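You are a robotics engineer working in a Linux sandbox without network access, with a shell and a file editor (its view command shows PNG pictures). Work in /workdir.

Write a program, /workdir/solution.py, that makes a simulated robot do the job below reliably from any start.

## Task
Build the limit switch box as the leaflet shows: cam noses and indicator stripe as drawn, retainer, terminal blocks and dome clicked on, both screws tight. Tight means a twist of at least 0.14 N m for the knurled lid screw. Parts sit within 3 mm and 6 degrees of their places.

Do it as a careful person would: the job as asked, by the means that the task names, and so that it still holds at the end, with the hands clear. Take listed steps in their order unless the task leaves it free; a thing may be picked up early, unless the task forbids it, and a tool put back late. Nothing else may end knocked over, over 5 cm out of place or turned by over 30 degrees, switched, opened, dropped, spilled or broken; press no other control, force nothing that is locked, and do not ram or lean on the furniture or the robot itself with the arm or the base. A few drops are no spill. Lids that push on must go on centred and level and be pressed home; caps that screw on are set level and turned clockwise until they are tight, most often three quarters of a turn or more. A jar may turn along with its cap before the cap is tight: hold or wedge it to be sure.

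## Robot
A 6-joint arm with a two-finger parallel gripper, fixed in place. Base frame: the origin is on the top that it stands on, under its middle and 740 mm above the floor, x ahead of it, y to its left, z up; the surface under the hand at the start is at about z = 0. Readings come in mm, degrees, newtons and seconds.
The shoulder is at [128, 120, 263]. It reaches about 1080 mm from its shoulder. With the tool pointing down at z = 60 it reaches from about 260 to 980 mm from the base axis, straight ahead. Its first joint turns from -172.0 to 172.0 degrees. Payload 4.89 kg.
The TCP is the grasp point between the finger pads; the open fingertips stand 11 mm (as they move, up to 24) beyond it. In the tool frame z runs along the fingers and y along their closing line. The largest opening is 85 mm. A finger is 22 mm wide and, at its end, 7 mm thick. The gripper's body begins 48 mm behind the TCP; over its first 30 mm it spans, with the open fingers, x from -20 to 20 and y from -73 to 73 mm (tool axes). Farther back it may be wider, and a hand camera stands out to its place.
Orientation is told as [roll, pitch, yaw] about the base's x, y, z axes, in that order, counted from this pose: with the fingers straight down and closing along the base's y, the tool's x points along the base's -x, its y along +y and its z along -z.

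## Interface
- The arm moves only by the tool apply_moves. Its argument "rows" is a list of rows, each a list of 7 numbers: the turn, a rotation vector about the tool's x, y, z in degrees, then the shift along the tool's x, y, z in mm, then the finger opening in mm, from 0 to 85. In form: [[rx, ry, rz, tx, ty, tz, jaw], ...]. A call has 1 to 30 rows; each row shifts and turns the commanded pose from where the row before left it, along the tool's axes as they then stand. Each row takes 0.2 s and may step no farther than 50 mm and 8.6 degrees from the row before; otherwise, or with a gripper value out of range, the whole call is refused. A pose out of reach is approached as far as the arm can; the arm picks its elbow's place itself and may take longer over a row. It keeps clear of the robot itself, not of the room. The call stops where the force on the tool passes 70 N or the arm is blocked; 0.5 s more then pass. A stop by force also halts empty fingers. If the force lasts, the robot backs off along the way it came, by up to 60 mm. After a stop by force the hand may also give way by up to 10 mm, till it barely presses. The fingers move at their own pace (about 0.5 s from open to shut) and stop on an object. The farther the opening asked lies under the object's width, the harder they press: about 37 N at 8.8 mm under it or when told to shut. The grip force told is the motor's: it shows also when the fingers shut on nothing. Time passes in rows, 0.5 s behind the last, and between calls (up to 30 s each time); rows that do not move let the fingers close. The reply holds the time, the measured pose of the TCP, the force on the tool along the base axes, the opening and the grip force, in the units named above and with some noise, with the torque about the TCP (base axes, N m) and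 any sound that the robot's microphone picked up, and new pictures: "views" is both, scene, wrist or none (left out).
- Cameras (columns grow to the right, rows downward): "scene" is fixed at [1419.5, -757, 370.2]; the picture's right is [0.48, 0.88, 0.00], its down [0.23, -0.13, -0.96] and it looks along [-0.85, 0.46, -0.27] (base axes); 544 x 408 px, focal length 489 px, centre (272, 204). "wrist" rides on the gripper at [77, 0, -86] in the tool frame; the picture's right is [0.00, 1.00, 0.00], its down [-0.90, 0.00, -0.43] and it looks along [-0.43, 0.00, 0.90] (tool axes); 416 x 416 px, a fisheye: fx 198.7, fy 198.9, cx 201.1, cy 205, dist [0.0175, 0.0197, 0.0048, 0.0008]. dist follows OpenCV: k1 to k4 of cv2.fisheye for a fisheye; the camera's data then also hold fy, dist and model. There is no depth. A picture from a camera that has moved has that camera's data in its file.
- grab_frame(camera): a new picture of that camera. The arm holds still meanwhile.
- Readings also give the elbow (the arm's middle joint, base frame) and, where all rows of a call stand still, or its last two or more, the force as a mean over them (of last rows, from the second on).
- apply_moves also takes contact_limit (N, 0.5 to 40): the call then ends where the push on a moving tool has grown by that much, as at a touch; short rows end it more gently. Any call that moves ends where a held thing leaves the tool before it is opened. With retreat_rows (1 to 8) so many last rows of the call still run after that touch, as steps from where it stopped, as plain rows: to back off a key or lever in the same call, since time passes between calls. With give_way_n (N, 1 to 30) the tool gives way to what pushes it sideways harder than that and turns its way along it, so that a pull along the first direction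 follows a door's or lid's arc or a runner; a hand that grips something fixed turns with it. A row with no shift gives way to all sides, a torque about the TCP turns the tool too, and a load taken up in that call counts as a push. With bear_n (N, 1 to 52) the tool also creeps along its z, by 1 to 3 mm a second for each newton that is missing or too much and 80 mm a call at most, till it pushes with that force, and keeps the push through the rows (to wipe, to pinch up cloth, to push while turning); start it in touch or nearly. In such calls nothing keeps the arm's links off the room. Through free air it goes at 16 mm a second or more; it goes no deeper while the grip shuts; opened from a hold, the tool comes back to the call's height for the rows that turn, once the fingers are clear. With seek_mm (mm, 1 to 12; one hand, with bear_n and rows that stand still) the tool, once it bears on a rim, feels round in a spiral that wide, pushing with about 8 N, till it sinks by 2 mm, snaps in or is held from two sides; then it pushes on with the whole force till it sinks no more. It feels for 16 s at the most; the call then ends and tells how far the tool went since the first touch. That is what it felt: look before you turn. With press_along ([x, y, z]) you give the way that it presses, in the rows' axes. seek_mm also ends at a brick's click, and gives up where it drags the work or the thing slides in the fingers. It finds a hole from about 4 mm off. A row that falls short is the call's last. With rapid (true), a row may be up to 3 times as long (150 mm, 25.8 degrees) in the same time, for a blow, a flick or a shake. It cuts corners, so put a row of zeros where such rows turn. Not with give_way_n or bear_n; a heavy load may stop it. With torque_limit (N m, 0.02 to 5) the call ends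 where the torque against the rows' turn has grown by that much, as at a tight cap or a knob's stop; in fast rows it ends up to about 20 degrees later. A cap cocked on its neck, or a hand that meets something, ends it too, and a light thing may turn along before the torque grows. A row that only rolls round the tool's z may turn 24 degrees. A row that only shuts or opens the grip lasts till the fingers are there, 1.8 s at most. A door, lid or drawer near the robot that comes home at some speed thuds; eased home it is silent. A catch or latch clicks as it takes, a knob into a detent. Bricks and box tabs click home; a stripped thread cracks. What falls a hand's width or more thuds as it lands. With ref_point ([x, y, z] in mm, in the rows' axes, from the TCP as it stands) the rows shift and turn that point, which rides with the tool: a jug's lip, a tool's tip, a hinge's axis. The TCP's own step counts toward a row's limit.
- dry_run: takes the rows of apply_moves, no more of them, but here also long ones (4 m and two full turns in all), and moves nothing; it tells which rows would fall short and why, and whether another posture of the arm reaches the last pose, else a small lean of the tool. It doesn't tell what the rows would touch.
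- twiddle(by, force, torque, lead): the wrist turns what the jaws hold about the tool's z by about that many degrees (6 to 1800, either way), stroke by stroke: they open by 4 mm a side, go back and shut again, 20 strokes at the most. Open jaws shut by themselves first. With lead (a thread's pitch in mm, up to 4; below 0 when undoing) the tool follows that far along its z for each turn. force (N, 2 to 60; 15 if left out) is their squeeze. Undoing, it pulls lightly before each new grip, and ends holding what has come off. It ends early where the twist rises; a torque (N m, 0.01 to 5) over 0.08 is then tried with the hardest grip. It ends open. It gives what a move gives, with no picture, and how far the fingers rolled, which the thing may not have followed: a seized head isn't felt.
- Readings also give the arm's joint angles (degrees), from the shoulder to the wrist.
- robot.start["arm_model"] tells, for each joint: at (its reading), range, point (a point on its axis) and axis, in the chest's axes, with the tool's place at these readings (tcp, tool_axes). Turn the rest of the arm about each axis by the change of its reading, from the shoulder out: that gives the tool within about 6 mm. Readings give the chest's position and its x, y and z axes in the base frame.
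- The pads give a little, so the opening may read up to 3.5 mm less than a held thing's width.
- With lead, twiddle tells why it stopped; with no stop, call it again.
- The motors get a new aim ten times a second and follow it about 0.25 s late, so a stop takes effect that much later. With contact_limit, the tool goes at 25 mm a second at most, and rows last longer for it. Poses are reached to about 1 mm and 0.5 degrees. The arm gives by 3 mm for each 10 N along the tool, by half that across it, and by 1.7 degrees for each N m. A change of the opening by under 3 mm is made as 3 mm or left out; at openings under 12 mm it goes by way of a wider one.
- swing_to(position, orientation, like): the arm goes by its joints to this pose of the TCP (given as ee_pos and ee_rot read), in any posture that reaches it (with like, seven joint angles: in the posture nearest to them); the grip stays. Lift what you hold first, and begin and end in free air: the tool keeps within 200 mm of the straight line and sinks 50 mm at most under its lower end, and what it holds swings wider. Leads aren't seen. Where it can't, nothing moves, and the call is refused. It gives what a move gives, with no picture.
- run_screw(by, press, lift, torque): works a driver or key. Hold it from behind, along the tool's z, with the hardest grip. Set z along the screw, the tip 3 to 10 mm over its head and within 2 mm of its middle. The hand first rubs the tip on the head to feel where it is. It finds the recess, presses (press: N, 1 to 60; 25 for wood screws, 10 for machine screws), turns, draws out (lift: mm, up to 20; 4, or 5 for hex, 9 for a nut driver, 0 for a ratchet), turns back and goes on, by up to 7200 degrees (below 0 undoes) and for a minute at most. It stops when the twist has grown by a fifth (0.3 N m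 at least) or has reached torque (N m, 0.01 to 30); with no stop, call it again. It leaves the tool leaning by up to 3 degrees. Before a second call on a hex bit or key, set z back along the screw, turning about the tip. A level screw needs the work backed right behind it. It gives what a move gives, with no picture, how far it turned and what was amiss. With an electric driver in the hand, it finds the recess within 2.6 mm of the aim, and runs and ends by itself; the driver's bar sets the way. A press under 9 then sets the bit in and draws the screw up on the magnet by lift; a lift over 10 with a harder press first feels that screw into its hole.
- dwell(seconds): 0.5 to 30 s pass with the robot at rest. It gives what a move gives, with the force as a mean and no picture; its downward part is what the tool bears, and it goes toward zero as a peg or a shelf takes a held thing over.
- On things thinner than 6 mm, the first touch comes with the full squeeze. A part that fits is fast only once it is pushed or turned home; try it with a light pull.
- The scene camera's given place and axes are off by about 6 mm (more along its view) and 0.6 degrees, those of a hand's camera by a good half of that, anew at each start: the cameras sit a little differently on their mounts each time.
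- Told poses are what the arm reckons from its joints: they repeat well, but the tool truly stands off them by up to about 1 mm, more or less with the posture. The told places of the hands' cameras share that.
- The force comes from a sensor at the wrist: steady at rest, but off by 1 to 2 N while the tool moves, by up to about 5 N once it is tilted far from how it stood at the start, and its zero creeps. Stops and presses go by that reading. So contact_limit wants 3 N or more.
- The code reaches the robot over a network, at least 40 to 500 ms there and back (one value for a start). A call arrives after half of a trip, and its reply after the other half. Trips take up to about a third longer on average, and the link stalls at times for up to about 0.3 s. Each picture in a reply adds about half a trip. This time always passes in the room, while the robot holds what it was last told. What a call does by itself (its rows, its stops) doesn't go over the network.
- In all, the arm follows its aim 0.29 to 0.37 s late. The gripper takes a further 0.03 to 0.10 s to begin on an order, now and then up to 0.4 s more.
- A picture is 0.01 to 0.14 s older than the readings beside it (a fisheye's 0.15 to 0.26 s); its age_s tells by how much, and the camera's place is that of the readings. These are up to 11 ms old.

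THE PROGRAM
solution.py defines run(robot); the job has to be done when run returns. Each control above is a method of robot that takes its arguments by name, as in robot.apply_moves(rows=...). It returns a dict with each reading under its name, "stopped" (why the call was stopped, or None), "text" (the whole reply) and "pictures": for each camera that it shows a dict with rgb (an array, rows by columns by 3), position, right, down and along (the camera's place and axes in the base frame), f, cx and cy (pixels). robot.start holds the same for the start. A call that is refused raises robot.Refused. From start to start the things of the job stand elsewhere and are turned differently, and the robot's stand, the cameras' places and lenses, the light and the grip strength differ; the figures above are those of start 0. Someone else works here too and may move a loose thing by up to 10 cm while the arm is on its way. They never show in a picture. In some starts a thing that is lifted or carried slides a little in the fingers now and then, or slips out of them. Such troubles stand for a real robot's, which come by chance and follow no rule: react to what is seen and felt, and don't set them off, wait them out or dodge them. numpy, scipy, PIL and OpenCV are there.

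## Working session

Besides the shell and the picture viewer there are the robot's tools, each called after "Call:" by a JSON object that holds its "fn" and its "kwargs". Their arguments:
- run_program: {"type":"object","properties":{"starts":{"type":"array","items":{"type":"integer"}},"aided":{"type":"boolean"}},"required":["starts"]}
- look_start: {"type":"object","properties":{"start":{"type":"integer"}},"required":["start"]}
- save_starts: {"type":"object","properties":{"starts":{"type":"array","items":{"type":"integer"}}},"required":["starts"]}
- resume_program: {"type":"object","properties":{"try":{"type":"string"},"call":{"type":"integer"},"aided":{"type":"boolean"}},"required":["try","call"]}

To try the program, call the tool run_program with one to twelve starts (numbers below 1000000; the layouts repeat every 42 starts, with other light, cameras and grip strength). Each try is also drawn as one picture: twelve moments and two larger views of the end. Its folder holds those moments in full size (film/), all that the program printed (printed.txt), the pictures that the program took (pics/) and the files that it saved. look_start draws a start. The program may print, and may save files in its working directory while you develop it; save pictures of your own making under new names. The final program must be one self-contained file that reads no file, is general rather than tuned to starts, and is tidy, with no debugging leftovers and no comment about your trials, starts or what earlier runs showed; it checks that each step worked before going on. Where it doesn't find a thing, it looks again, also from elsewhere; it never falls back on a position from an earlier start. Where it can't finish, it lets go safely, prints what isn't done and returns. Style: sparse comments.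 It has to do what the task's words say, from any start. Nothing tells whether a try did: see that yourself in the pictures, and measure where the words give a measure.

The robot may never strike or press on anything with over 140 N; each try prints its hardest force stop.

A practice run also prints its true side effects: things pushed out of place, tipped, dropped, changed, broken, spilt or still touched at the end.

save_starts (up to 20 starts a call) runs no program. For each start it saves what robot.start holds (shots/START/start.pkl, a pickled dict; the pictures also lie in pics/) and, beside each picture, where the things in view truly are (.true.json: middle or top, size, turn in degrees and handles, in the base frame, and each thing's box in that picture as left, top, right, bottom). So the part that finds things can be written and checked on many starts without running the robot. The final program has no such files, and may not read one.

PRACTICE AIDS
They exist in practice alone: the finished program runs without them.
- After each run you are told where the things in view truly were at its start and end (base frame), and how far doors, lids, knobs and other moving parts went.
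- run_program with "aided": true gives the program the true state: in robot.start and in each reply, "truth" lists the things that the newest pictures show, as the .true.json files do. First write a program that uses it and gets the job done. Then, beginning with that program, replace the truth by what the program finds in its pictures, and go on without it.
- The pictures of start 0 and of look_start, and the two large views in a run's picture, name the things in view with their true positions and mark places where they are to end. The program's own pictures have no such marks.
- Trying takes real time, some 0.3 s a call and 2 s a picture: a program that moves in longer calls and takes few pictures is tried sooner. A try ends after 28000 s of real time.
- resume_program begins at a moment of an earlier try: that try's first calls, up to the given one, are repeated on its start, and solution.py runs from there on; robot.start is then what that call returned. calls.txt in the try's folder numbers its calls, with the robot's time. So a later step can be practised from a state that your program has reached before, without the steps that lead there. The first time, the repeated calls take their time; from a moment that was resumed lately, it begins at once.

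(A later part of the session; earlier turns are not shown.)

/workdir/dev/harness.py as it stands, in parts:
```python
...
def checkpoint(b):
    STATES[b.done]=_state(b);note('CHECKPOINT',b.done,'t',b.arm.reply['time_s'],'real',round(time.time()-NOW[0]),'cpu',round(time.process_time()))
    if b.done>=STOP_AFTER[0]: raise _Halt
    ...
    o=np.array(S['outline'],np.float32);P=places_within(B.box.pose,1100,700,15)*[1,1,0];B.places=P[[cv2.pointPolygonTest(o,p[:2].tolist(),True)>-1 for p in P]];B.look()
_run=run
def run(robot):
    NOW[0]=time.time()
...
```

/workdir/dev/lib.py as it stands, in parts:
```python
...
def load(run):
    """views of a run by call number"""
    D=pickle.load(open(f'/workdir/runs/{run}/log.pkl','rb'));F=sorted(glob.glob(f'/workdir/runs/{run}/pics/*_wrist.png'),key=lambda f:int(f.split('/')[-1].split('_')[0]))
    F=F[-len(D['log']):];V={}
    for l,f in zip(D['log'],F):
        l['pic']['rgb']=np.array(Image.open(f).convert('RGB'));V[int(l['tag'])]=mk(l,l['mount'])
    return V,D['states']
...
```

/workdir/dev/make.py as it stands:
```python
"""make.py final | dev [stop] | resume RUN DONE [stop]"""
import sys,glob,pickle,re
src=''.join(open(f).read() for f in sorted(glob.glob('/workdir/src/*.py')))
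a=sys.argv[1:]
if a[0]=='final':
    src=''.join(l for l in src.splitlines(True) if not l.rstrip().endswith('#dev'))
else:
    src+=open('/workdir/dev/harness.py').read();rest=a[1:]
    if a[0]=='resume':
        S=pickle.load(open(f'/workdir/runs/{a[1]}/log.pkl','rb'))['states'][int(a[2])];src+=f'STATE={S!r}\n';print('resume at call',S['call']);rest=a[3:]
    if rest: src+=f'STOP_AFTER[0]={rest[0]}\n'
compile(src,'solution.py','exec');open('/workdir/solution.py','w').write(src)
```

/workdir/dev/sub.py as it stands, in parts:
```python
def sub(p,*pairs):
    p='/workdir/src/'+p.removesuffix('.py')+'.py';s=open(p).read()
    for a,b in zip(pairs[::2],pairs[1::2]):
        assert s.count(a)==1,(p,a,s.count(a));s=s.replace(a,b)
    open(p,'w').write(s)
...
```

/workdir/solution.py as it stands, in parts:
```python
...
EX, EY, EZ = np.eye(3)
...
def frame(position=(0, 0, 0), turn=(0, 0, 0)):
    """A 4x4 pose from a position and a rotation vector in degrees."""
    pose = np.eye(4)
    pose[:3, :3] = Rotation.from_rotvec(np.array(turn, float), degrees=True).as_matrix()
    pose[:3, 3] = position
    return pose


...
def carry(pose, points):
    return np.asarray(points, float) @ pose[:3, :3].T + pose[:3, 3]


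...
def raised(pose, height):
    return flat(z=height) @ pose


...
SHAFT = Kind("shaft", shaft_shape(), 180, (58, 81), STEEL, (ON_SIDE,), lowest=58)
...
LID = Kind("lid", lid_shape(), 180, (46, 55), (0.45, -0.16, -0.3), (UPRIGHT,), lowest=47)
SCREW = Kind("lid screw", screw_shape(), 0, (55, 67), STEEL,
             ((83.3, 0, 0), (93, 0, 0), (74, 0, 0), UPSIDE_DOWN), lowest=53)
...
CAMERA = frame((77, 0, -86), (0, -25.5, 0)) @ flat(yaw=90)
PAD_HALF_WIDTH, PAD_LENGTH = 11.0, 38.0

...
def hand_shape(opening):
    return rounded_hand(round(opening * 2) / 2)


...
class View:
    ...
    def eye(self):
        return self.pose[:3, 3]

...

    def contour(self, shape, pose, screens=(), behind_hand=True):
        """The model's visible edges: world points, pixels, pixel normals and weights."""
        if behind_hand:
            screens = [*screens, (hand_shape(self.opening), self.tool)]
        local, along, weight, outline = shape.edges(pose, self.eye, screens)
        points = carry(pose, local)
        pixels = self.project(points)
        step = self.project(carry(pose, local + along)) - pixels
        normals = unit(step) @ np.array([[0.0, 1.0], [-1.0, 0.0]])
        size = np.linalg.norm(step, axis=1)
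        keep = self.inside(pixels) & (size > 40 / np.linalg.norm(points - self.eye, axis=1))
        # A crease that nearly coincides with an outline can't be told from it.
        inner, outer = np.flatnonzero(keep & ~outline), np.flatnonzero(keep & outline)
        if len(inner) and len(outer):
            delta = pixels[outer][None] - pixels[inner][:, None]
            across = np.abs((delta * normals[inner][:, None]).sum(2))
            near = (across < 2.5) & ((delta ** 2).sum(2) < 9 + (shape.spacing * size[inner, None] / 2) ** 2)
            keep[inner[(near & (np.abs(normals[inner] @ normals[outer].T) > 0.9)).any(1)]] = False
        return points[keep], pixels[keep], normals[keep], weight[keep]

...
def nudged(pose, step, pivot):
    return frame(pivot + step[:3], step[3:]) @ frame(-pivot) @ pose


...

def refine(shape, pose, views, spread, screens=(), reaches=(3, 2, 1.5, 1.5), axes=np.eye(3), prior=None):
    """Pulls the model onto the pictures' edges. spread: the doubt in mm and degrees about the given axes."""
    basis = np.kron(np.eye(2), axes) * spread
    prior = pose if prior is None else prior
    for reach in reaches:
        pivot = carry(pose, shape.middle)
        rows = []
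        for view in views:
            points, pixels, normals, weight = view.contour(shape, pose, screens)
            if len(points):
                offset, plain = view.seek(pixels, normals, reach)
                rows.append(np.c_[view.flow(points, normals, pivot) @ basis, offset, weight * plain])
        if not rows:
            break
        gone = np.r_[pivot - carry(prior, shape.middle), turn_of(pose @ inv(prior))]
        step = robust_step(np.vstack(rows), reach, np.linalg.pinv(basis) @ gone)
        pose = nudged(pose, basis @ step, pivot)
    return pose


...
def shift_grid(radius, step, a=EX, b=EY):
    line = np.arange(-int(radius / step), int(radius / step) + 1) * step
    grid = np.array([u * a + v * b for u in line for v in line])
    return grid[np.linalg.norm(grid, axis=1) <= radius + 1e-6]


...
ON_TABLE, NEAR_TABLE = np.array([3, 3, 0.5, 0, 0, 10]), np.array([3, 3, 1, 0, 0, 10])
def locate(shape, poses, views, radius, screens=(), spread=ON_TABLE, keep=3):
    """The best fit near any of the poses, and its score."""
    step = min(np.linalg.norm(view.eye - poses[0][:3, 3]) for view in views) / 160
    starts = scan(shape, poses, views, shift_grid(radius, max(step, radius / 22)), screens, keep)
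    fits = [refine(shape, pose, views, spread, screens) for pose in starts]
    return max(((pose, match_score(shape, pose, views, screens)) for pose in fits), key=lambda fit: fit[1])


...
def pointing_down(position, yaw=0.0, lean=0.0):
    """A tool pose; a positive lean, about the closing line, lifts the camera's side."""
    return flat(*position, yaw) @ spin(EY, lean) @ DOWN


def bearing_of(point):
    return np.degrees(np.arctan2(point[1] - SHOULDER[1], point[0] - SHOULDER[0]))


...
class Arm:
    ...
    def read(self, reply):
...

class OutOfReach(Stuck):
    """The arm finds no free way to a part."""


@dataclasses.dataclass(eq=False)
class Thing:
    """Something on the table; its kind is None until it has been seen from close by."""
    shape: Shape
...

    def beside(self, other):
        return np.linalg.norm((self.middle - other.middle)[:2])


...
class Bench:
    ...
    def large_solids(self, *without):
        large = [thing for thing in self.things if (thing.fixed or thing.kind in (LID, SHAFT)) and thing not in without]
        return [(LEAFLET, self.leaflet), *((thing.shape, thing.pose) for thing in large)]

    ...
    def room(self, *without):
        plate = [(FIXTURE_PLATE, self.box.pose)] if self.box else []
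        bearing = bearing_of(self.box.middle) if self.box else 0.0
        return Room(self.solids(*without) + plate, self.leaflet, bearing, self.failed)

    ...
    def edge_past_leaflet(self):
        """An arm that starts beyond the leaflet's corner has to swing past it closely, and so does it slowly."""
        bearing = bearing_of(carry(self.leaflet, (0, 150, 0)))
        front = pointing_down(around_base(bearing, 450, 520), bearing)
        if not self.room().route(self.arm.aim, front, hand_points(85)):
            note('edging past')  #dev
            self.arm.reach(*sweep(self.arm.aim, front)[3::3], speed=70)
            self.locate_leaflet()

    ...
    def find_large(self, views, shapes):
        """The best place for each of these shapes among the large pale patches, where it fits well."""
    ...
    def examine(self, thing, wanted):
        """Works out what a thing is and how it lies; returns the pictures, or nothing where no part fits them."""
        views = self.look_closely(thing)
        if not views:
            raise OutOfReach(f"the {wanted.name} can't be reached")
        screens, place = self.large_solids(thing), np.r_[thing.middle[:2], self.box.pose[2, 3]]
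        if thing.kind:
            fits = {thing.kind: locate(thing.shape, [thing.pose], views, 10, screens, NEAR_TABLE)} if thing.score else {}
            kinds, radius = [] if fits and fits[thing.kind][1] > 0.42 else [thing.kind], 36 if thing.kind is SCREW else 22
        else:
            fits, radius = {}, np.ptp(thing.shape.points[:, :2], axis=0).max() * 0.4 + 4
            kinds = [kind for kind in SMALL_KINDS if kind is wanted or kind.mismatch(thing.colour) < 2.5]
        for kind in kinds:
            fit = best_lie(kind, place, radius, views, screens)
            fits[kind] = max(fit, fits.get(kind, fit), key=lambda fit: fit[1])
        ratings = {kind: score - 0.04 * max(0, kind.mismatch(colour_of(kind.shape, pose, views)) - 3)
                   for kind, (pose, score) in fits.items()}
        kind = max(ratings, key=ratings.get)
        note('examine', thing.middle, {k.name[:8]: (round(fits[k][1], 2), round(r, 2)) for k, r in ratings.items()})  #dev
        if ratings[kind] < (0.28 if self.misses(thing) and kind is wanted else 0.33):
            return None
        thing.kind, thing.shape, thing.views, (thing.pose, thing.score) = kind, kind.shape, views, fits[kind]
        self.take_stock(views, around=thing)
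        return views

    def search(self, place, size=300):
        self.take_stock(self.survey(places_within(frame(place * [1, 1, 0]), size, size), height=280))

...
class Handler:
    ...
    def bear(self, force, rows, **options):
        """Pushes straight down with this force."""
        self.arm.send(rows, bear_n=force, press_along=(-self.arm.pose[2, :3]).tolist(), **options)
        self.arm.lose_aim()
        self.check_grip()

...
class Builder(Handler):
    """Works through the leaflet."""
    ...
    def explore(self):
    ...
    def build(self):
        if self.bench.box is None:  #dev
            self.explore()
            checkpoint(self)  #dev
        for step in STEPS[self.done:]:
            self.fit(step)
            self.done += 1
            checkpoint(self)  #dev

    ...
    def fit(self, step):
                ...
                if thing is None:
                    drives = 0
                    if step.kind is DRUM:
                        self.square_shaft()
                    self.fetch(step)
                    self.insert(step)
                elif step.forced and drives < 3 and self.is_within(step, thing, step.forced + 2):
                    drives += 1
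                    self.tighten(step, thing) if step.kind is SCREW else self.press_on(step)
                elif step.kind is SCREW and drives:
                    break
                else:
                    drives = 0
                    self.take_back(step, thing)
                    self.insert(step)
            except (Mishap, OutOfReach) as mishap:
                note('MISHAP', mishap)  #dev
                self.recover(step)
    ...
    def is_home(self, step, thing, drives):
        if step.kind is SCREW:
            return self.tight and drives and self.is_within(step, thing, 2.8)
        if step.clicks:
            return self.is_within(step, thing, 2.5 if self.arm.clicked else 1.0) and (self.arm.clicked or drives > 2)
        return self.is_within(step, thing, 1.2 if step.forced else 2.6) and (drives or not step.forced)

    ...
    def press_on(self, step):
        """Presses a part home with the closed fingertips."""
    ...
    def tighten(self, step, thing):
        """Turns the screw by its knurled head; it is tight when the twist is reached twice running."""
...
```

```bash
cd /workdir && cat src/50_grasp.py src/55_leaflet.py
```

```text
# ---------------------------------------------------------------- grasps

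LEANS = (-44.0, 58.0)


@dataclasses.dataclass(eq=False)
class Grasp:
    """A pose of the hand on a part, and the pose that the part takes as the pads square it up."""
    tool: np.ndarray
    part: np.ndarray
    width: float
    cost: float = 0.0
    lean: float = 0.0
    end_lean: float = 0.0
    opening: float = 0.0

    @property
    def held(self):
        return inv(self.tool) @ self.part

    @property
    def end_tilt(self):
        return tilt_of(pointing_down(EZ, 0, self.end_lean) @ self.held)

    def dearer(self, cost):
        self.cost += cost
        return self


def between_pads(kind, pose, tool, tip=0.0):
    """From where to where, along the closing line, the part lies between pads that end at this depth."""
    skin = carry(inv(tool) @ pose, kind.shape.skin)
    across = skin[(np.abs(skin[:, 0]) < PAD_HALF_WIDTH + 0.5) & (skin[:, 2] < tip + 0.3), 1]
    return np.array([across.min(), across.max()]) if len(across) else np.zeros(2)


def upright_grasp(kind, pose, yaw, height):
    """Fingers straight down, their tips at this height of the part."""
    tool = pointing_down(carry(pose, EZ * height), yaw)
    width = np.ptp(between_pads(kind, pose, tool))
    return Grasp(raised(tool, finger_tip(width)), pose, width)


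def leaning_grasp(kind, pose, yaw, lean, end_lean, core, aside=0.0, higher=0.0):
    """Covers most of the core, with the pads off the table both at this lean and at the one it ends with."""
    axes = pointing_down(pose[:3, 3], yaw, lean)
    local = inv(axes) @ pose
    corners, core = carry(local, kind.shape.points), carry(local, core)
    places = core[:, 0].mean() + (np.array([aside]) if aside else np.arange(-10.0, 11.0))
    tips = np.full(len(places), core[:, 2].max() + 5)
    for angle in np.radians([lean, end_lean]):
        up = np.array([np.sin(angle), 0, -np.cos(angle)])
        floor = (corners @ up).min() + higher + (kind.lowest if local[:3, 2] @ up > 0.99 else 1.5)
        tips = np.minimum(tips, (places * up[0] - PAD_HALF_WIDTH * abs(up[0]) - floor) / np.cos(angle))
    inside = np.minimum(PAD_HALF_WIDTH - np.abs(core[:, 0] - places[:, None]), tips[:, None] - core[:, 2])
    cover = np.clip(inside / 3 + 0.2, 0, 1).mean(1) - 0.003 * np.abs(places - core[:, 0].mean())
    best = cover.argmax()
    tool = axes @ frame((places[best], 0, tips[best]))
    sides = between_pads(kind, pose, tool)
    width = np.ptp(sides)
    cost = 60 * (1 - cover[best]) if cover[best] > 0.2 and 0 < width < 76 else np.inf
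    cost += (lean ** 2 + end_lean ** 2) / 120 + 0.1 * max(0, -lean) + 2 * abs(aside) + 3 * higher
    return Grasp(tool @ frame((0, sides.mean(), -finger_tip(width))), pose, width, cost, lean, end_lean)


def square_yaws(kind, pose):
    """The yaws of the hand at which the pads meet the part squarely."""
    if kind.pinched:
        lines = [pose[:3, "xyz".index(axis)] for axis in kind.pinched]
    elif abs(pose[2, 2]) > 0.9:
        return np.arange(0, 360, 15)
    else:
        lines = [np.cross(pose[:3, 2], EZ)] + [pose[:3, 2]] * (kind not in (SCREW, SHAFT))
    return [np.degrees(np.arctan2(-x, y)) + flip for x, y, z in lines if abs(z) < 0.5 for flip in (0, 180)]


def squared_up(kind, pose, slants):
    """Yaws of the hand, each with its slant to the part and the pose into which the pads turn the part."""
    slants = (0,) if abs(pose[2, 2]) > 0.9 and not kind.pinched else slants
    for square, slant in itertools.product(square_yaws(kind, pose), slants):
        yield square + slant, abs(slant), nudged(pose, np.r_[0, 0, 0, 0, 0, slant], carry(pose, kind.core.mean(0)))


def turning_grasps(kind, pose):
    """Grasps by which a lying part can be turned upright, or an upturned one at least on its side."""
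    for yaw, slant, squared in squared_up(kind, pose, (0,) if kind in (SCREW, SHAFT) else (0, 12, -12)):
        x, y, z = pointing_down(EZ, yaw)[:3, :3].T @ squared[:3, 2]
        needed = np.degrees(np.arctan2(x, -z))
        if abs(y) < 0.25 and abs(needed) > 15:
            for lean, turn in itertools.product(range(-40, 57, 8), (needed, needed - 360 * np.sign(needed))):
                end_lean = np.clip(lean + turn, *LEANS)
                if abs(end_lean - lean) >= min(abs(turn) - 10, 88):
                    yield leaning_grasp(kind, squared, yaw, lean, end_lean, kind.core).dearer(0.9 * slant)


def carrying_grasps(kind, pose, cramped):
    """Grasps by which the part can be carried as it lies; for a cramped spot also ones at its edge."""
    shifts = list(itertools.product((0, 5, -5, 9, -9), (0, 3, 6))) if cramped else [(0, 0)]
    leans = (0, -16, 16, 32) if cramped else range(-40, 57, 8)
    yaws = squared_up(kind, pose, (0, 12, -12, 25, -25, 38, -38))
    for (yaw, slant, squared), lean, shift in itertools.product(yaws, leans, shifts):
        yield leaning_grasp(kind, squared, yaw, lean, lean, kind.core, *shift).dearer(0.9 * slant)
    if cramped and kind is SCREW:
        for square, lean, shift in itertools.product(square_yaws(kind, pose), leans, shifts):
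            yield leaning_grasp(kind, pose, square, lean, lean, kind.core - 33 * EZ, *shift)


def face_grasps(pose):
    """Grasps that pinch the head of a lying screw between its two faces, just over the shank."""
    head, (x, y, z) = carry(pose, SCREW.core.mean(0)), pose[:3, 2]
    level = nudged(pose, np.r_[0, 0, 0, unit(np.array([-y, x, 0])) * np.degrees(np.arcsin(z))], head)
    width = np.ptp(SCREW.held)
    for flip, lean in itertools.product((0, 180), (0, -15, 15, -28, 28)):
        tool = pointing_down(head + EZ * (3.5 + max(0, -14 * z)), np.degrees(np.arctan2(-x, y)) + flip, lean)
        yield Grasp(tool @ frame((0, 0, -finger_tip(width))), level, width, 45 + abs(lean), lean, lean)


def fits_in(room, kind, pose, grasp, reserve=1.0):
    """Opens the grasp as wide as the neighbours let it and adds the cost of a tight spot; False if it has no room."""
    under_table = max(0, -carry(pose, kind.shape.points)[:, 2].min())
    tools = np.array([raised(grasp.tool, height) for height in (under_table, 20, 40)])
    if not (room.is_untried(grasp.tool) and room.arm_fits(tools, reserve).all()):
        return False
    span = min(2 * np.abs(between_pads(kind, pose, grasp.tool, finger_tip(grasp.width))).max(), grasp.width + 22)
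    for extra, cost in ((14, 0), (9, 10), (5, 25)):
        grasp.opening = min(85, round(span + extra))
        points = np.vstack([hand_points(grasp.opening), hand_points(round(grasp.width))])
        body = points[points[:, 2] < -30]
        if room.clearance(tools[:1], points, room.tight) > 0.3 and room.clearance(tools[:1], body, room.tight) > 6:
            grasp.cost += cost + 15 * (room.clearance(tools[:1], points, room.roomy)[0] < 0)
            return room.route(room.hub, tools[-1], points) is not None
    return False


def cheapest(grasps, possible):
    """The cheapest grasp that passes a check which may add to its cost."""
    best = None
    for grasp in sorted(grasps, key=lambda grasp: grasp.cost):
        if grasp.cost >= (best.cost if best else np.inf):
            break
        if possible(grasp) and (not best or grasp.cost < best.cost):
            best = grasp
    return best


def seat_for(step, box, held, room, reserve=1.0):
    """The part's seat, turned within its symmetry so that the hand has room there; None if it has none."""
    seat, period = box @ step.seat, step.kind.period
    turns = wrap(np.array(step.hands) - yaw_of(step.seat @ inv(held) @ DOWN))
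    if period:
        turns = (turns - wrap(turns, period))[np.abs(wrap(turns, period)) < 16]
    seats = np.array([seat @ flat(yaw=turn) for turn in turns]).reshape(-1, 4, 4)
    tools = seats @ inv(held)
    if not len(tools):
        return None
    free = room.arm_fits(tools, reserve) & room.arm_fits(flat(z=step.entry + 10) @ tools, reserve)
    costs = np.abs(posture(tools)[2])
    if tilt_of(tools[0] @ DOWN) > 15:
        points = hand_points(30)
        spare = room.clearance(tools, points[points[:, 2] < -15], room.tight)
        free &= spare > 3 + 3 * reserve
        costs -= 10 * np.minimum(spare, 25)
    return seats[np.where(free, costs, np.inf).argmin()] if free.any() else None


def fitting_grasp(step, pose, box, room):
    """A grasp by which the part can be taken from where it lies and fitted without putting it down."""
    kind = step.kind
    if tilt_of(pose) < 10:
        yaws = square_yaws(kind, pose)
        grasps = [upright_grasp(kind, pose, yaw, step.tips) for yaw in yaws]
        for grasp, last in zip(grasps, posture(np.array([grasp.tool for grasp in grasps]))[2]):
            grasp.cost = 0.05 * abs(last)
    else:
        grasps = [grasp for grasp in (turning_grasps(kind, pose) if kind in (SCREW, SHAFT) else ())
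                  if grasp.end_lean < 0 and grasp.end_tilt < 2]

    def possible(grasp):
        return seat_for(step, box, grasp.held, room) is not None and fits_in(room, kind, pose, grasp)

    return cheapest(grasps, possible)


def staging_grasp(kind, pose, room):
    """A grasp by which the part can be put where, or turned so that, it is easier to take."""
    for cramped, reserve in ((False, 1), (False, 0.4), (True, 0.4), (False, 0.1)):
        grasps = list(carrying_grasps(kind, pose, cramped))
        if (kind not in (SCREW, SHAFT) or tilt_of(pose) > 135) and not cramped:
            grasps += turning_grasps(kind, pose)
        elif kind is SCREW and tilt_of(pose) < 135:
            grasps += face_grasps(pose)
        grasps = [grasp.dearer(grasp.end_tilt + 150 * (grasp.end_tilt > 15)) for grasp in grasps]
        best = cheapest(grasps, lambda grasp: fits_in(room, kind, pose, grasp, reserve))
        if best:
            return best
    return None


def dragging(kind, pose, room):
    """From where to where the closed fingertips can draw a part away from its neighbours; None if they can't."""
    corners = carry(pose, kind.shape.points)
    top = corners[corners[:, 2] > corners[:, 2].max() - 1].mean(0)
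    distances = np.minimum(room.distances(corners[:, 2].min() + 6), 25)
    shifts = shift_grid(36, 9)
    gains = [room.height(distances, corners + shift * np.array([0.3, 0.6, 1])[:, None, None]).mean() for shift in shifts]
    points = hand_points(0)
    for shift in shifts[np.argsort(gains)[::-1][:6]]:
        for lean, yaw in itertools.product((0, -15, 15, 30), range(0, 360, 20)):
            tip = top + EZ * PAD_HALF_WIDTH * abs(np.sin(np.radians(lean)))
            start = pointing_down(tip, yaw, lean) @ frame((0, 0, -finger_tip(0)))
            tools = np.array([start, frame(shift / 2) @ start, frame(shift) @ start, raised(start, 40)])
            if (room.arm_fits(tools, 0.4).all() and room.clearance(tools, points, room.tight).min() > 1
                    and room.is_untried(start) and room.route(room.hub, tools[-1], points)):
                return start, shift
    return None


def free_spots(kind, hand, held, lean, opening, room, places):
    """Poses of the hand that set the part down at one of these places, those farthest from all else first."""
    gaps = [room.height(room.distances(level), places) for level in (1, 32)]
    size = np.linalg.norm(kind.shape.points[:, :2] - kind.shape.middle[:2], axis=1).max()
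    radius = np.linalg.norm((places - SHOULDER)[:, :2], axis=1)
    costs = (2 * np.maximum(0, 65 + size - gaps[0]) + np.maximum(0, 130 + size - gaps[1])
             + np.maximum(0, np.abs(radius - 600) - 130) + 0.1 * np.linalg.norm(places - hand[:3, 3], axis=1))
    costs[gaps[0] < size + 22] = np.inf
    points = hand_points(opening)
    for place in places[np.argsort(costs)[:min(60, np.isfinite(costs).sum())]]:
        tools = []
        for yaw in range(0, 360, 20):
            tool = pointing_down((0, 0, 0), yaw, lean)
            corners = carry(tool @ held, kind.shape.points)
            tools.append(placed(tool, place - np.r_[corners.mean(0)[:2], corners[:, 2].min()]))
        tools = np.array(tools)
        spare = room.clearance(tools, points[points[:, 2] < -30], room.roomy)
        free = room.arm_fits(tools) & room.arm_fits(flat(z=40) @ tools) & (spare > 8)
        turns = np.abs(posture(tools)[2] - posture(hand[None])[2])
        yield from filter(room.is_untried, tools[free][np.argsort((turns - 10 * np.minimum(spare, 25))[free])[:6]])


# ---------------------------------------------------------------- making way for the arm

LEAFLET_GRIP = BOARD @ frame((0, BOARD_SIZE[1] - 3, -2.5), (90, 0, 0))
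LEAFLET_STEPS = sorted(itertools.product((20, 0, -20), (0, 20, -20), (0, 5, -5)), key=np.count_nonzero)


def slid(home, along, back, yaw):
    """The leaflet's pose after sliding along the table's edge, back toward it, and about its near rear corner."""
    return home @ flat(along - 210, back + 190, 0, yaw) @ flat(210, -190)


def foot_gap(leaflet, points):
    """How far the nearest of these points is from the ground that the leaflet covers."""
    return (np.abs(carry(inv(leaflet), points)[:, :2] - (0, 95)) - (210, 95)).max(1).min()


def upper_arm_places(target):
    """Where the upper arm would be for the many ways in which the hand can come to a target."""
    options = itertools.product(range(0, 360, 30), (-30, -15, 0, 15, 30, 45))
    in_reach, _, _, links = posture(np.array([pointing_down(target, yaw, lean) for yaw, lean in options]))
    return links[in_reach, :17]


def leaflet_way(home, offset, box, things, margin):
    """Offsets that take the leaflet to where the arm can get at all things; none if it is best left where it is."""
    leaflet = slid(home, *offset)
    # An unknown spot that touches the leaflet is its shadow, and one behind it lies off the table.
    things = [thing for thing in things if thing.fixed or thing.kind
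              or foot_gap(leaflet, thing.corners) > 10 and carry(inv(leaflet), thing.middle)[1] < 230]
    targets = [thing.middle * [1, 1, 0] + 30 * EZ for thing in things] + [around_base(-80, 500, 300)]
    arms = [links for links in map(upper_arm_places, targets) if len(links)]
    obstacles = [thing.corners for thing in things] + [ROBOT_BODY.skin[::40]]

    def gaps(offset):
        leaflet = slid(home, *offset)
        return np.array([foot_gap(leaflet, points) for points in obstacles])

    def hindrance(offset):
        shares = [(board_gap(slid(home, *offset), links) > LINK_RADII[:17] + margin).all(1).mean() for links in arms]
        return np.maximum(0.6 - np.array(shares), 0).sum()

    def cost(offset):
        _, back, yaw = offset
        crowding = np.maximum(np.minimum(before, 50) - gaps(offset), 0).sum()
        corner = np.linalg.norm((carry(slid(home, *offset) @ BOARD, (-210, 305, 0)) - SHOULDER)[:2])
        return 400 * hindrance(offset) + crowding + 0.5 * back + 2.5 * yaw + 0.3 * abs(corner - 340)

    def free(start, goal):
        # The table ends close behind the leaflet, along the box's length.
        retreat = np.diff([carry(inv(box) @ pose, (0, 90, 0))[1] for pose in (home, slid(home, *goal))])
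        return (min(goal) >= 0 and np.less_equal(goal, (260, 40, 20)).all() and retreat < 58
                and all((gaps(at) > np.minimum(before, 14) - 4).all() for at in np.linspace(start, goal, 4)[1:]))

    now, before = hindrance(offset), gaps(offset)
    if now < 0.25:
        return []
    ways, reached = {offset: []}, [offset]
    for start in reached:
        for goal in (tuple(np.add(start, step).tolist()) for step in LEAFLET_STEPS):
            if goal not in ways and free(start, goal):
                ways[goal] = ways[start] + [goal]
                reached.append(goal)
    return next((ways[goal] for goal in sorted(ways, key=cost) if hindrance(goal) < now - 0.2), [])
```

```bash
cd /workdir && cat src/60_handling.py
```

```text
# ---------------------------------------------------------------- taking and putting down

class Mishap(Exception):
    """A step went wrong in a way that a fresh attempt may mend."""


class Handler:
    """Takes things, watches them in the fingers and sets them down."""

    def __init__(self, arm, bench):
        self.arm, self.bench = arm, bench
        self.load = self.held = self.doubted = None
        self.width = self.lean = 0.0
        self.leaflet_home, self.leaflet_trail = None, [(0, 0, 0)]

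    def travel(self, goal, room):
        points = hand_points(round(self.width if self.load else self.arm.jaw))
        if self.load:
            skin = self.load.shape.skin[::7]
            points = np.vstack([points, carry(self.held, np.vstack([skin, skin - 30 * EZ * (self.load.kind is SHAFT)]))])
        path = room.route(self.arm.aim, goal, points)
        if path is None:
            raise OutOfReach("the arm finds no free way")
        arrived = self.arm.reach(*path)
        self.check_grip()
        if not arrived:
            self.bench.failed.append(raised(goal, -35))
            raise Mishap("the arm was stopped on its way")

    def lift(self, height):
        self.arm.reach(raised(self.arm.aim, height), speed=120)
        self.check_grip()

    def touch_down(self, goal, speed=20, limit=5):
        """Moves gently toward the goal; tells how far over it the hand has stopped."""
        self.arm.move(goal, speed=speed, contact_limit=limit)
        self.check_grip()
        return self.arm.pose[2, 3] - goal[2, 3]

    def check_grip(self):
        """The opening tells when the part has left the fingers or has sunk to where it is narrower."""
        arm, thing = self.arm, self.load
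        if not thing or arm.opening > self.width - 1.5:
            return
        if arm.opening < max(3, arm.jaw + 1):
            self.load = None
            self.bench.unsettled.append(arm.pose[:3, 3])
            self.bench.things += [thing] * (thing.kind is SHAFT)
            raise Mishap(f"the {thing.kind.name} has left the fingers")
        self.width, pose = arm.opening, arm.pose @ self.held
        sunk = next((depth for depth in range(40) if self.width + 1.5 > np.ptp(
            between_pads(thing.kind, raised(pose, -depth), arm.pose, finger_tip(self.width)))), 0)
        self.held = inv(arm.pose) @ raised(pose, -sunk - 2)
        raise Mishap(f"the {thing.kind.name} has sunk in the fingers")

    def confirm(self, thing):
        """From over the part: the motion that takes its known pose to where it truly lies."""
        view, screens = self.bench.look(), self.bench.screens(thing)
        seen, score = locate(thing.shape, [thing.pose], [view], 5, screens)
        note('pre', round(score, 2), round(thing.score, 2), seen[:3, 3] - thing.pose[:3, 3])  #dev
        if score > 0.5 * thing.score and apart(seen, thing.pose)[0] < 2.5:
            seen = refine(thing.shape, thing.pose, [view, *thing.views], NEAR_TABLE, screens)
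            turns = thing.kind.period or tilt_of(seen) > 10
            return seen @ inv(thing.pose) if turns else frame(seen[:3, 3] - thing.pose[:3, 3])
        if self.doubted is not None and apart(self.doubted, thing.pose)[0] < 1.5:
            return np.eye(4)
        self.doubted = thing.pose
        sketch(view, [(thing.shape, thing.pose)])  #dev
        raise Mishap(f"the {thing.kind.name} is not where it was")

    def take(self, thing, grasp):
        """Closes the fingers on a part; tells whether it sits squarely between them."""
        arm, bench = self.arm, self.bench
        arm.jaw = float(grasp.opening)
        self.travel(raised(grasp.tool, 40), bench.room())
        shift = self.confirm(thing)
        tool = shift @ grasp.tool
        tool[2, 3] = grasp.tool[2, 3] + np.clip(tool[2, 3] - grasp.tool[2, 3], -0.5, 1)
        arm.reach(raised(tool, 28))
        if not arm.move(tool, speed=25, contact_limit=6, settle=2) and arm.pose[2, 3] > tool[2, 3] + 1.5:
            self.lift(40)
            bench.unsettled.append(thing.middle)
            bench.failed.append(tool)
            raise Mishap(f"the fingers met something beside the {thing.kind.name}")
        arm.grip(grasp.width - thing.kind.squeeze)
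        note('closed', round(grasp.width, 1), arm.opening, arm.reply['grasp_force'])  #dev
        if not max(2, grasp.width - 5) < arm.opening < grasp.opening - 2:
            self.let_go(grasp.opening, 40)
            bench.failed.append(tool)
            raise Mishap(f"the fingers did not close on the {thing.kind.name}")
        self.load, self.width, self.lean = thing, arm.opening, grasp.lean
        self.held = inv(arm.pose) @ shift @ grasp.part
        self.held[1, 3] = grasp.held[1, 3]
        bench.things.remove(thing)
        return arm.opening < grasp.width + 2

    def best_hold(self, view, axes, spread, turns=(0,), swings=(0,), shifts=(0,), **options):
        """The part's likeliest place in the fingers, sought about the hand's axes, and how much it explains."""
        shape, expected = self.load.shape, view.tool @ self.held
        pivot = carry(expected, self.load.kind.core.mean(0))
        guesses = [nudged(expected, np.r_[0, 0, 0, axes @ (0, swing, turn)], pivot) for turn in turns for swing in swings]
        guesses = scan(shape, guesses, [view], np.outer(shifts, axes[:, 0]), keep=5)
        fits = [refine(shape, pose, [view], np.array(spread), axes=axes, **options) for pose in guesses]
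        lengths = np.array([np.ptp(view.project(carry(pose, shape.points))[:, 1]) for pose in (expected, *fits)])
        ratings = np.array([match_score(shape, pose, [view]) - 0.25 for pose in fits]) * lengths[1:] / lengths[0]
        change = inv(view.tool) @ fits[ratings.argmax()]  #dev
        note('hold', len(shifts), round(ratings.max() + .25, 2), change[:3, 3] - self.held[:3, 3], turn_of(change @ inv(self.held)))  #dev
        sketch(view, [(shape, fits[ratings.argmax()])])  #dev
        return inv(view.tool) @ fits[ratings.argmax()], ratings.max()

    def measure_load(self):
        """Just after closing, the part's height is known, so one picture tells its place in the fingers."""
        view = self.bench.look()
        turns = np.arange(-9, 9.1, 1.5) if self.load.kind is SCREW else (0,)
        self.held, _ = self.best_hold(view, (view.tool @ spin(EY, -self.lean))[:3, :3], (0.6, 0.3, 0.1, 0.1, 0.1, 2),
                                      turns, screens=self.bench.screens(self.load))

    def has_slid(self):
        """Whether the latest picture shows the part plainly better at another place in the fingers."""
        view, kind = self.bench.latest, self.load.kind
        axes, turns = view.tool[:3, :3], np.arange(-8, 8.1, 2) if kind is SCREW else (0,)
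        self.held, rating = self.best_hold(view, axes, (0.15, 0.3, 0.05, 0.1, 0.1, 1), turns, reaches=(2, 1.5))
        swings = range(-24, 25, 3) if kind in (SCREW, LID) else (0,)
        held, better = self.best_hold(view, axes, (1, 0.3, 0.1, 0.1, 1, 2), (0,), swings, np.arange(-10, 10.1, 0.7))
        moved = np.linalg.norm(carry(held, kind.shape.points) - carry(self.held, kind.shape.points), axis=1).max()
        if moved > 1.5 and better > rating + 0.1:
            self.held = held
            return True
        return False

    def let_go(self, opening, height):
        self.load = None
        self.arm.grip(opening)
        self.lift(height)

    def set_down(self, tool):
        """Stands the part on the table with the hand at this pose."""
        thing = self.load
        self.travel(raised(tool, 32), self.bench.room())
        if self.touch_down(raised(tool, -3), 25, 4) > 14:
            self.bench.failed.append(tool)
            self.lift(35)
            self.bench.unsettled.append(tool[:3, 3])
            raise Mishap("something lies where a part was to be put down")
        thing.pose, thing.score, thing.views = self.arm.pose @ self.held, 0.0, ()
        self.bench.things.append(thing)
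        self.let_go(self.width + 10, 45)

    def put_aside(self, lean, suits=lambda pose: True):
        """Sets the part down at a free place, if possible in a pose that suits what comes next."""
        kind, bench = self.load.kind, self.bench
        spots = free_spots(kind, self.arm.aim, self.held, lean, round(self.width) + 10, bench.room(), bench.places)
        tools = list(itertools.islice(spots, 150))
        for tool in itertools.chain((tool for tool in tools if suits(tool @ self.held)), tools):
            with contextlib.suppress(OutOfReach):
                return self.set_down(tool)
        raise Stuck(f"there is no free place for the {kind.name}")

    def bear(self, force, rows, **options):
        """Pushes straight down with this force."""
        self.arm.send(rows, bear_n=force, press_along=(-self.arm.pose[2, :3]).tolist(), **options)
        self.arm.lose_aim()
        self.check_grip()

    def drag_clear(self, thing):
        """Draws a part that can't be gripped where it lies into the open."""
        arm, bench = self.arm, self.bench
        vague = [other for other in bench.things if other.colour is not None and not other.kind]
        plan = (dragging(thing.kind, thing.pose, bench.room(thing))
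                or dragging(thing.kind, thing.pose, bench.room(thing, *vague)))
        if not plan:
            raise OutOfReach(f"the {thing.kind.name} can't be reached")
        start, shift = plan
        note('drag', shift)  #dev
        arm.jaw = 0.0
        self.travel(raised(start, 40), bench.room())
        self.touch_down(raised(start, -3), 25, 4)
        self.bear(5, [STILL] * 2 + arm.rows([frame(shift) @ arm.aim], 15))
        self.lift(40)
        bench.things.remove(thing)
        bench.unsettled.append(thing.middle)

    def slide_leaflet(self, way):
        """Takes the leaflet by its upper edge and moves it through these offsets."""
        arm, bench = self.arm, self.bench
        for _ in range(3):
            with contextlib.suppress(Mishap):
                bench.locate_leaflet()
                poses = np.array([bench.leaflet, *(slid(self.leaflet_home, *offset) for offset in way)])
                grip = min(LEAFLET_GRIP, LEAFLET_GRIP @ flat(yaw=180),
                           key=lambda grip: np.abs(posture(poses @ grip)[2]).max())
                start, *tools = poses @ grip
                arm.jaw = 50.0
                self.travel(start @ frame((0, 0, -50)), bench.room())
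                held = arm.move(start, speed=25, contact_limit=6)
                if held:
                    arm.grip(0)
                    held = 1 < arm.opening < 12
                if held:
                    note('leaflet held', arm.opening, arm.force)  #dev
                    arm.move(raised(start, 3), speed=25)
                    held = arm.move(*(raised(tool, 3) for tool in tools), speed=25, contact_limit=15)
                    arm.move(placed(arm.aim, [*arm.aim[:2, 3], start[2, 3]]), speed=25, settle=2)
                    bench.leaflet = flat(*(arm.pose @ inv(grip))[:2, 3], 0, yaw_of(arm.pose @ inv(grip)))
                arm.grip(50)
                arm.reach(arm.aim @ frame((0, 0, -55)), speed=100)
                if held:
                    return bench.locate_leaflet()
        raise Stuck("the leaflet could not be moved")

    def make_way(self, margin=26):
        """Moves the leaflet aside if the upper arm would strike it; tells whether it did."""
        way = leaflet_way(self.leaflet_home, self.leaflet_trail[-1], self.bench.box.pose, self.bench.things, margin)
        note('way', way)  #dev
        if way:
            self.slide_leaflet(way)
            self.leaflet_trail += way
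        return bool(way)

    def put_leaflet_back(self):
        trail = self.leaflet_trail[1:]
        if trail:
            self.slide_leaflet([*trail[-2::-1], np.divide(trail[0], 3)])
            del self.leaflet_trail[1:]
```

```bash
cd /workdir && for f in $(grep -l "left the fingers" runs/02[2-8]*/trace.txt); do echo "== $f"; grep -n -B9 "left the fingers" $f | sed -E 's/ (T|g)=(\[[^]]*\]|\S+)//g' | cut -c1-200; done; ls runs/025_start5* | head -20
```

```text
== runs/025_start45/trace.txt
790-# 541 staging 248 0 0 31
791-542 apply_m {n:26, j:31} t=1385.0 p=[455.1, -134.0, 67.7] r=[0.0, -0.2, -7.7] F=[-0.3, -0.04, 0.54] o=31.3 
792-543 pic 156
793-# 543 pre 0.64 0.6 [-1.5  0.8  0.2]
794-544 apply_m {n:4, j:31} t=1387.1 p=[454.3, -133.4, 56.3] r=[0.1, -0.2, -7.7] F=[-0.13, 0.2, 0.59] o=31.3 
795-545 apply_m {contact_limit:6, n:8, j:31} t=1389.6 p=[454.8, -133.6, 27.6] r=[0.0, -0.2, -7.7] F=[-0.72, 0.29, 0.27] o=31.3 
796-546 apply_m {n:3, j:0} t=1391.3 p=[454.8, -133.6, 27.6] r=[0.1, -0.2, -7.7] F=[-0.86, 0.33, 0.71] o=17.3 
797-# 546 closed 17.2 17.3 43.6
798-547 apply_m {n:5, j:0} t=1392.9 p=[454.9, -133.7, 57.6] r=[0.1, -0.2, -7.7] F=[-0.83, 0.59, 0.21] o=0.0 stopped in row 5: the held thing left the tool; the commanded pose is now the measured one
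799:# 547 MISHAP the lid screw has left the fingers
== runs/025_start60/trace.txt
876-# 616 staging 257 8 8 35
877-617 apply_m {n:13, j:35} t=1374.5 p=[966.6, -114.8, 66.2] r=[0.0, 8.0, 123.3] F=[0.88, 0.15, -0.62] o=34.8 
878-618 pic 183
879-# 618 pre 0.61 0.61 [-0.2  0.1  0. ]
880-619 apply_m {n:4, j:35} t=1376.2 p=[966.7, -114.8, 54.3] r=[0.0, 8.0, 123.3] F=[0.64, 0.08, -0.76] o=34.8 
881-620 apply_m {contact_limit:6, n:8, j:35} t=1378.5 p=[966.6, -114.7, 27.0] r=[0.0, 8.0, 123.3] F=[0.69, 0.18, -0.57] o=34.8 
882-621 apply_m {n:3, j:0} t=1380.0 p=[966.6, -114.7, 27.1] r=[0.0, 8.0, 123.3] F=[0.5, 0.16, -0.23] o=20.8 
883-# 621 closed 17.2 20.8 50.9
884-622 apply_m {n:5, j:0} t=1381.3 p=[966.7, -114.6, 56.7] r=[0.0, 8.0, 123.3] F=[0.87, 0.23, -0.79] o=0.0 stopped in row 5: the held thing left the tool; the commanded pose is now the measured one
885:# 622 MISHAP the lid screw has left the fingers
runs/025_start50:
calls.txt
film
film.png
log.pkl
pics
printed.txt
solution.py
trace.txt

runs/025_start51:
calls.txt
film
film.png
log.pkl
pics
printed.txt
solution.py
trace.txt
```

```bash
cd /workdir && cat dev/sub.py && python3 dev/make.py final && awk 'length>120{print FILENAME": "FNR": "length}' solution.py | wc -l && python3 - <<'E'
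import ast,re,collections
src=open('/workdir/solution.py').read()
t=ast.parse(src)
words=collections.Counter(re.findall(r'[A-Za-z_][A-Za-z_0-9]*',src))
for n in ast.walk(t):
    if isinstance(n,(ast.FunctionDef,ast.ClassDef)) and words[n.name]<2: print('unused def',n.name)
    if isinstance(n,ast.Name) and isinstance(n.ctx,ast.Store) and words[n.id]<2: print('unused name',n.id,n.lineno)
    if isinstance(n,ast.Attribute) and isinstance(n.ctx,ast.Store) and words[n.attr]<2: print('unused attr',n.attr)
    if isinstance(n,ast.FunctionDef):
        body=collections.Counter(x.id for x in ast.walk(n) if isinstance(x,ast.Name) and isinstance(x.ctx,ast.Load))
        for a in n.args.args:
            if a.arg not in body and a.arg!='self': print('unused arg',n.name,a.arg)
        for x in ast.walk(n):
            if isinstance(x,ast.Name) and isinstance(x.ctx,ast.Store) and x.id not in body and x.id!='_': print('unused local',n.name,x.id)
for k in ('behind_hand','prior','limit=','count=','cramped'): print(k,[l.strip()[:100] for l in src.split('\n') if k in l])
E
grep -n '.\{121,\}' src/*.py | grep -v '#dev$'
```

```text
def sub(p,*pairs):
    p='/workdir/src/'+p.removesuffix('.py')+'.py';s=open(p).read()
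    for a,b in zip(pairs[::2],pairs[1::2]):
        assert s.count(a)==1,(p,a,s.count(a));s=s.replace(a,b)
    open(p,'w').write(s)
def between(p,a,b,new):
    p='/workdir/src/'+p.removesuffix('.py')+'.py';s=open(p).read();i=s.index(a);j=s.index(b,i) if b else len(s);open(p,'w').write(s[:i]+new+s[j:])
src/45_bench.py:205:            tools = np.array([pointing_down(middle + EZ * height, bearing_of(middle) - 15 + yaw, lean) @ frame((-35, 0, 0))
src/45_bench.py:247:            self.things += [Thing(shape, pose, LID, score=0.5) for shape, pose in self.find_large(views, [LID.shape]).items()]
src/45_bench.py:255:        old = [thing for thing in self.things if not thing.fixed and thing.kind not in (LID, SHAFT) and thing is not around]
src/45_bench.py:257:            new, old = ([thing for thing in group if thing.beside(around) < reach] for group, reach in ((new, 80), (old, 95)))
src/45_bench.py:297:            fits = {thing.kind: locate(thing.shape, [thing.pose], views, 10, screens, NEAR_TABLE)} if thing.score else {}
src/45_bench.py:298:            kinds, radius = [] if fits and fits[thing.kind][1] > 0.42 else [thing.kind], 36 if thing.kind is SCREW else 22
src/50_grasp.py:207:    gains = [room.height(distances, corners + shift * np.array([0.3, 0.6, 1])[:, None, None]).mean() for shift in shifts]
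src/60_handling.py:22:            points = np.vstack([points, carry(self.held, np.vstack([skin, skin - 30 * EZ * (self.load.kind is SHAFT)]))])
src/60_handling.py:103:        guesses = [nudged(expected, np.r_[0, 0, 0, axes @ (0, swing, turn)], pivot) for turn in turns for swing in swings]
src/70_builder.py:184:                self.bear(8, [[0, 0, tries * turn / 2, 0, 0, 0] for turn in (1, 1, -1, -1, -1, -1, 1, 1) for _ in range(2)])
src/70_builder.py:219:            thing.pose, thing.score = locate(shape, guesses[:8], views, 14, screens, spread * [1, 1, 1, 4, 4, 1], keep=4)Traceback (most recent call last):
  File "/workdir/dev/make.py", line 12, in <module>
    compile(src,'solution.py','exec');open('/workdir/solution.py','w').write(src)
    ~~~~~~~^^^^^^^^^^^^^^^^^^^^^^^^^^
  File "solution.py", line 2040
    views = bench.look_around()
                               ^
IndentationError: unindent does not match any outer indentation level
```

```bash
cd /workdir && cp -r src dev/src_028 && python3 - <<'E'
exec(open('dev/sub.py').read())
sub('15_hand','PAD_HALF_WIDTH, PAD_LENGTH = 11.0, 38.0','PAD_HALF_WIDTH = 11.0')
sub('20_vision',
'''    def contour(self, shape, pose, screens=(), behind_hand=True):
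        """The model's visible edges: world points, pixels, pixel normals and weights."""
        if behind_hand:
            screens = [*screens, (hand_shape(self.opening), self.tool)]
''','''    def contour(self, shape, pose, screens=()):
        """The model's visible edges: world points, pixels, pixel normals and weights."""
        screens = [*screens, (hand_shape(self.opening), self.tool)]
''',
'axes=np.eye(3), prior=None):','axes=np.eye(3)):',
'''    basis = np.kron(np.eye(2), axes) * spread
    prior = pose if prior is None else prior
''','''    basis, prior = np.kron(np.eye(2), axes) * spread, pose
''')
sub('45_bench',
'''class OutOfReach(Stuck):
    """The arm finds no free way to a part."""
''','''class OutOfReach(Stuck):
    """The arm finds no free way to a part."""


class Mishap(Exception):
    """A step went wrong in a way that a fresh attempt may mend."""
''',
'''"""An arm that starts beyond the leaflet's corner has to swing past it closely, and so does it slowly."""''',
'''"""Where the arm can only get in front of the leaflet by passing close to its corner, does so slowly."""''',
'''            tools = np.array([pointing_down(middle + EZ * height, bearing_of(middle) - 15 + yaw, lean) @ frame((-35, 0, 0))
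                              for height in (100, 120, 145, 175)])
''','''            lowest = pointing_down(middle + 100 * EZ, bearing_of(middle) - 15 + yaw, lean) @ frame((-35, 0, 0))
            tools = np.array([raised(lowest, height) for height in (0, 20, 45, 75)])
''',
'''            self.things += [Thing(shape, pose, LID, score=0.5) for shape, pose in self.find_large(views, [LID.shape]).items()]
''','''            for pose in self.find_large(views, [LID.shape]).values():
                self.things.append(Thing(LID.shape, pose, LID, score=0.5))
''',
'''        old = [thing for thing in self.things if not thing.fixed and thing.kind not in (LID, SHAFT) and thing is not around]
        if around:
            new, old = ([thing for thing in group if thing.beside(around) < reach] for group, reach in ((new, 80), (old, 95)))
''','''        old = [thing for thing in self.things if not thing.is_large and thing is not around]
        if around:
            new = [thing for thing in new if thing.beside(around) < 80]
            old = [thing for thing in old if thing.beside(around) < 95]
''',
'''        large = [thing for thing in self.things if (thing.fixed or thing.kind in (LID, SHAFT)) and thing not in without]
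''','''        large = [thing for thing in self.things if thing.is_large and thing not in without]
''',
'''    def beside(self, other):''','''    @property
    def is_large(self):
        return self.fixed or self.kind in (LID, SHAFT)

    def beside(self, other):''',
'''        if thing.kind:
            fits = {thing.kind: locate(thing.shape, [thing.pose], views, 10, screens, NEAR_TABLE)} if thing.score else {}
            kinds, radius = [] if fits and fits[thing.kind][1] > 0.42 else [thing.kind], 36 if thing.kind is SCREW else 22
        else:
            fits, radius = {}, np.ptp(thing.shape.points[:, :2], axis=0).max() * 0.4 + 4
''','''        fits = {}
        if thing.kind:
            if thing.score:
                fits[thing.kind] = locate(thing.shape, [thing.pose], views, 10, screens, NEAR_TABLE)
            radius = 36 if thing.kind is SCREW else 22
            kinds = [] if fits and fits[thing.kind][1] > 0.42 else [thing.kind]
        else:
            radius = np.ptp(thing.shape.points[:, :2], axis=0).max() * 0.4 + 4
''')
sub('50_grasp',
'''    shifts = shift_grid(36, 9)
    gains = [room.height(distances, corners + shift * np.array([0.3, 0.6, 1])[:, None, None]).mean() for shift in shifts]
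''','''    shifts, shares = shift_grid(36, 9), np.array([0.3, 0.6, 1])[:, None, None]
    gains = [room.height(distances, corners + shift * shares).mean() for shift in shifts]
''')
sub('60_handling',
'''class Mishap(Exception):
    """A step went wrong in a way that a fresh attempt may mend."""


''','',
'''            points = np.vstack([points, carry(self.held, np.vstack([skin, skin - 30 * EZ * (self.load.kind is SHAFT)]))])
''','''            if self.load.kind is SHAFT:
                skin = np.vstack([skin, skin - 30 * EZ])
            points = np.vstack([points, carry(self.held, skin)])
''',
'''        guesses = [nudged(expected, np.r_[0, 0, 0, axes @ (0, swing, turn)], pivot) for turn in turns for swing in swings]
''','''        guesses = [nudged(expected, np.r_[0, 0, 0, axes @ (0, swing, turn)], pivot)
                   for turn in turns for swing in swings]
''')
sub('70_builder',
'''        if self.bench.box is None:  #dev
            self.explore()
            checkpoint(self)  #dev
''','''        self.explore()
        checkpoint(self)  #dev
''',
'''                self.bear(8, [[0, 0, tries * turn / 2, 0, 0, 0] for turn in (1, 1, -1, -1, -1, -1, 1, 1) for _ in range(2)])
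''','''                self.bear(8, [[0, 0, turn, 0, 0, 0] for turn in np.repeat([1, -1, -1, 1], 4) * tries / 2])
''',
'''            thing.pose, thing.score = locate(shape, guesses[:8], views, 14, screens, spread * [1, 1, 1, 4, 4, 1], keep=4)
''','''            spread = spread * [1, 1, 1, 4, 4, 1]
            thing.pose, thing.score = locate(shape, guesses[:8], views, 14, screens, spread, keep=4)
''',
'''                    self.tighten(step, thing) if step.kind is SCREW else self.press_on(step)
''','''                    if step.kind is SCREW:
                        self.tighten(step, thing)
                    else:
                        self.press_on(step)
''')
h=open('dev/harness.py').read()
h=h.replace("_run=run\n","_explore=Builder.explore\nBuilder.explore=lambda b: _explore(b) if b.bench.box is None else None\n_run=run\n")
open('dev/harness.py','w').write(h)
E
python3 dev/make.py final && awk 'length>120{print FILENAME": "FNR": "length}' solution.py | wc -l && wc solution.py && python3 - <<'E'
import ast,re,collections
src=open('/workdir/solution.py').read()
t=ast.parse(src)
words=collections.Counter(re.findall(r'[A-Za-z_][A-Za-z_0-9]*',src))
for n in ast.walk(t):
    if isinstance(n,(ast.FunctionDef,ast.ClassDef)) and words[n.name]<2: print('unused def',n.name)
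    if isinstance(n,ast.Name) and isinstance(n.ctx,ast.Store) and words[n.id]<2: print('unused name',n.id,n.lineno)
    if isinstance(n,ast.Attribute) and isinstance(n.ctx,ast.Store) and words[n.attr]<2: print('unused attr',n.attr)
    if isinstance(n,ast.FunctionDef):
        body=collections.Counter(x.id for x in ast.walk(n) if isinstance(x,ast.Name) and isinstance(x.ctx,ast.Load))
        for a in n.args.args:
            if a.arg not in body and a.arg!='self': print('unused arg',n.name,a.arg)
        for x in ast.walk(n):
            if isinstance(x,ast.Name) and isinstance(x.ctx,ast.Store) and x.id not in body and x.id!='_': print('unused local',n.name,x.id)
print([l for l in src.split('\n') if re.search(r'\b(note|sketch|checkpoint|restore)\(',l)])
E
grep -n "prior=\|behind_hand" dev/*.py | head
```

```text
0
  2276  13404 112468 solution.py
unused arg press goal
[]
```

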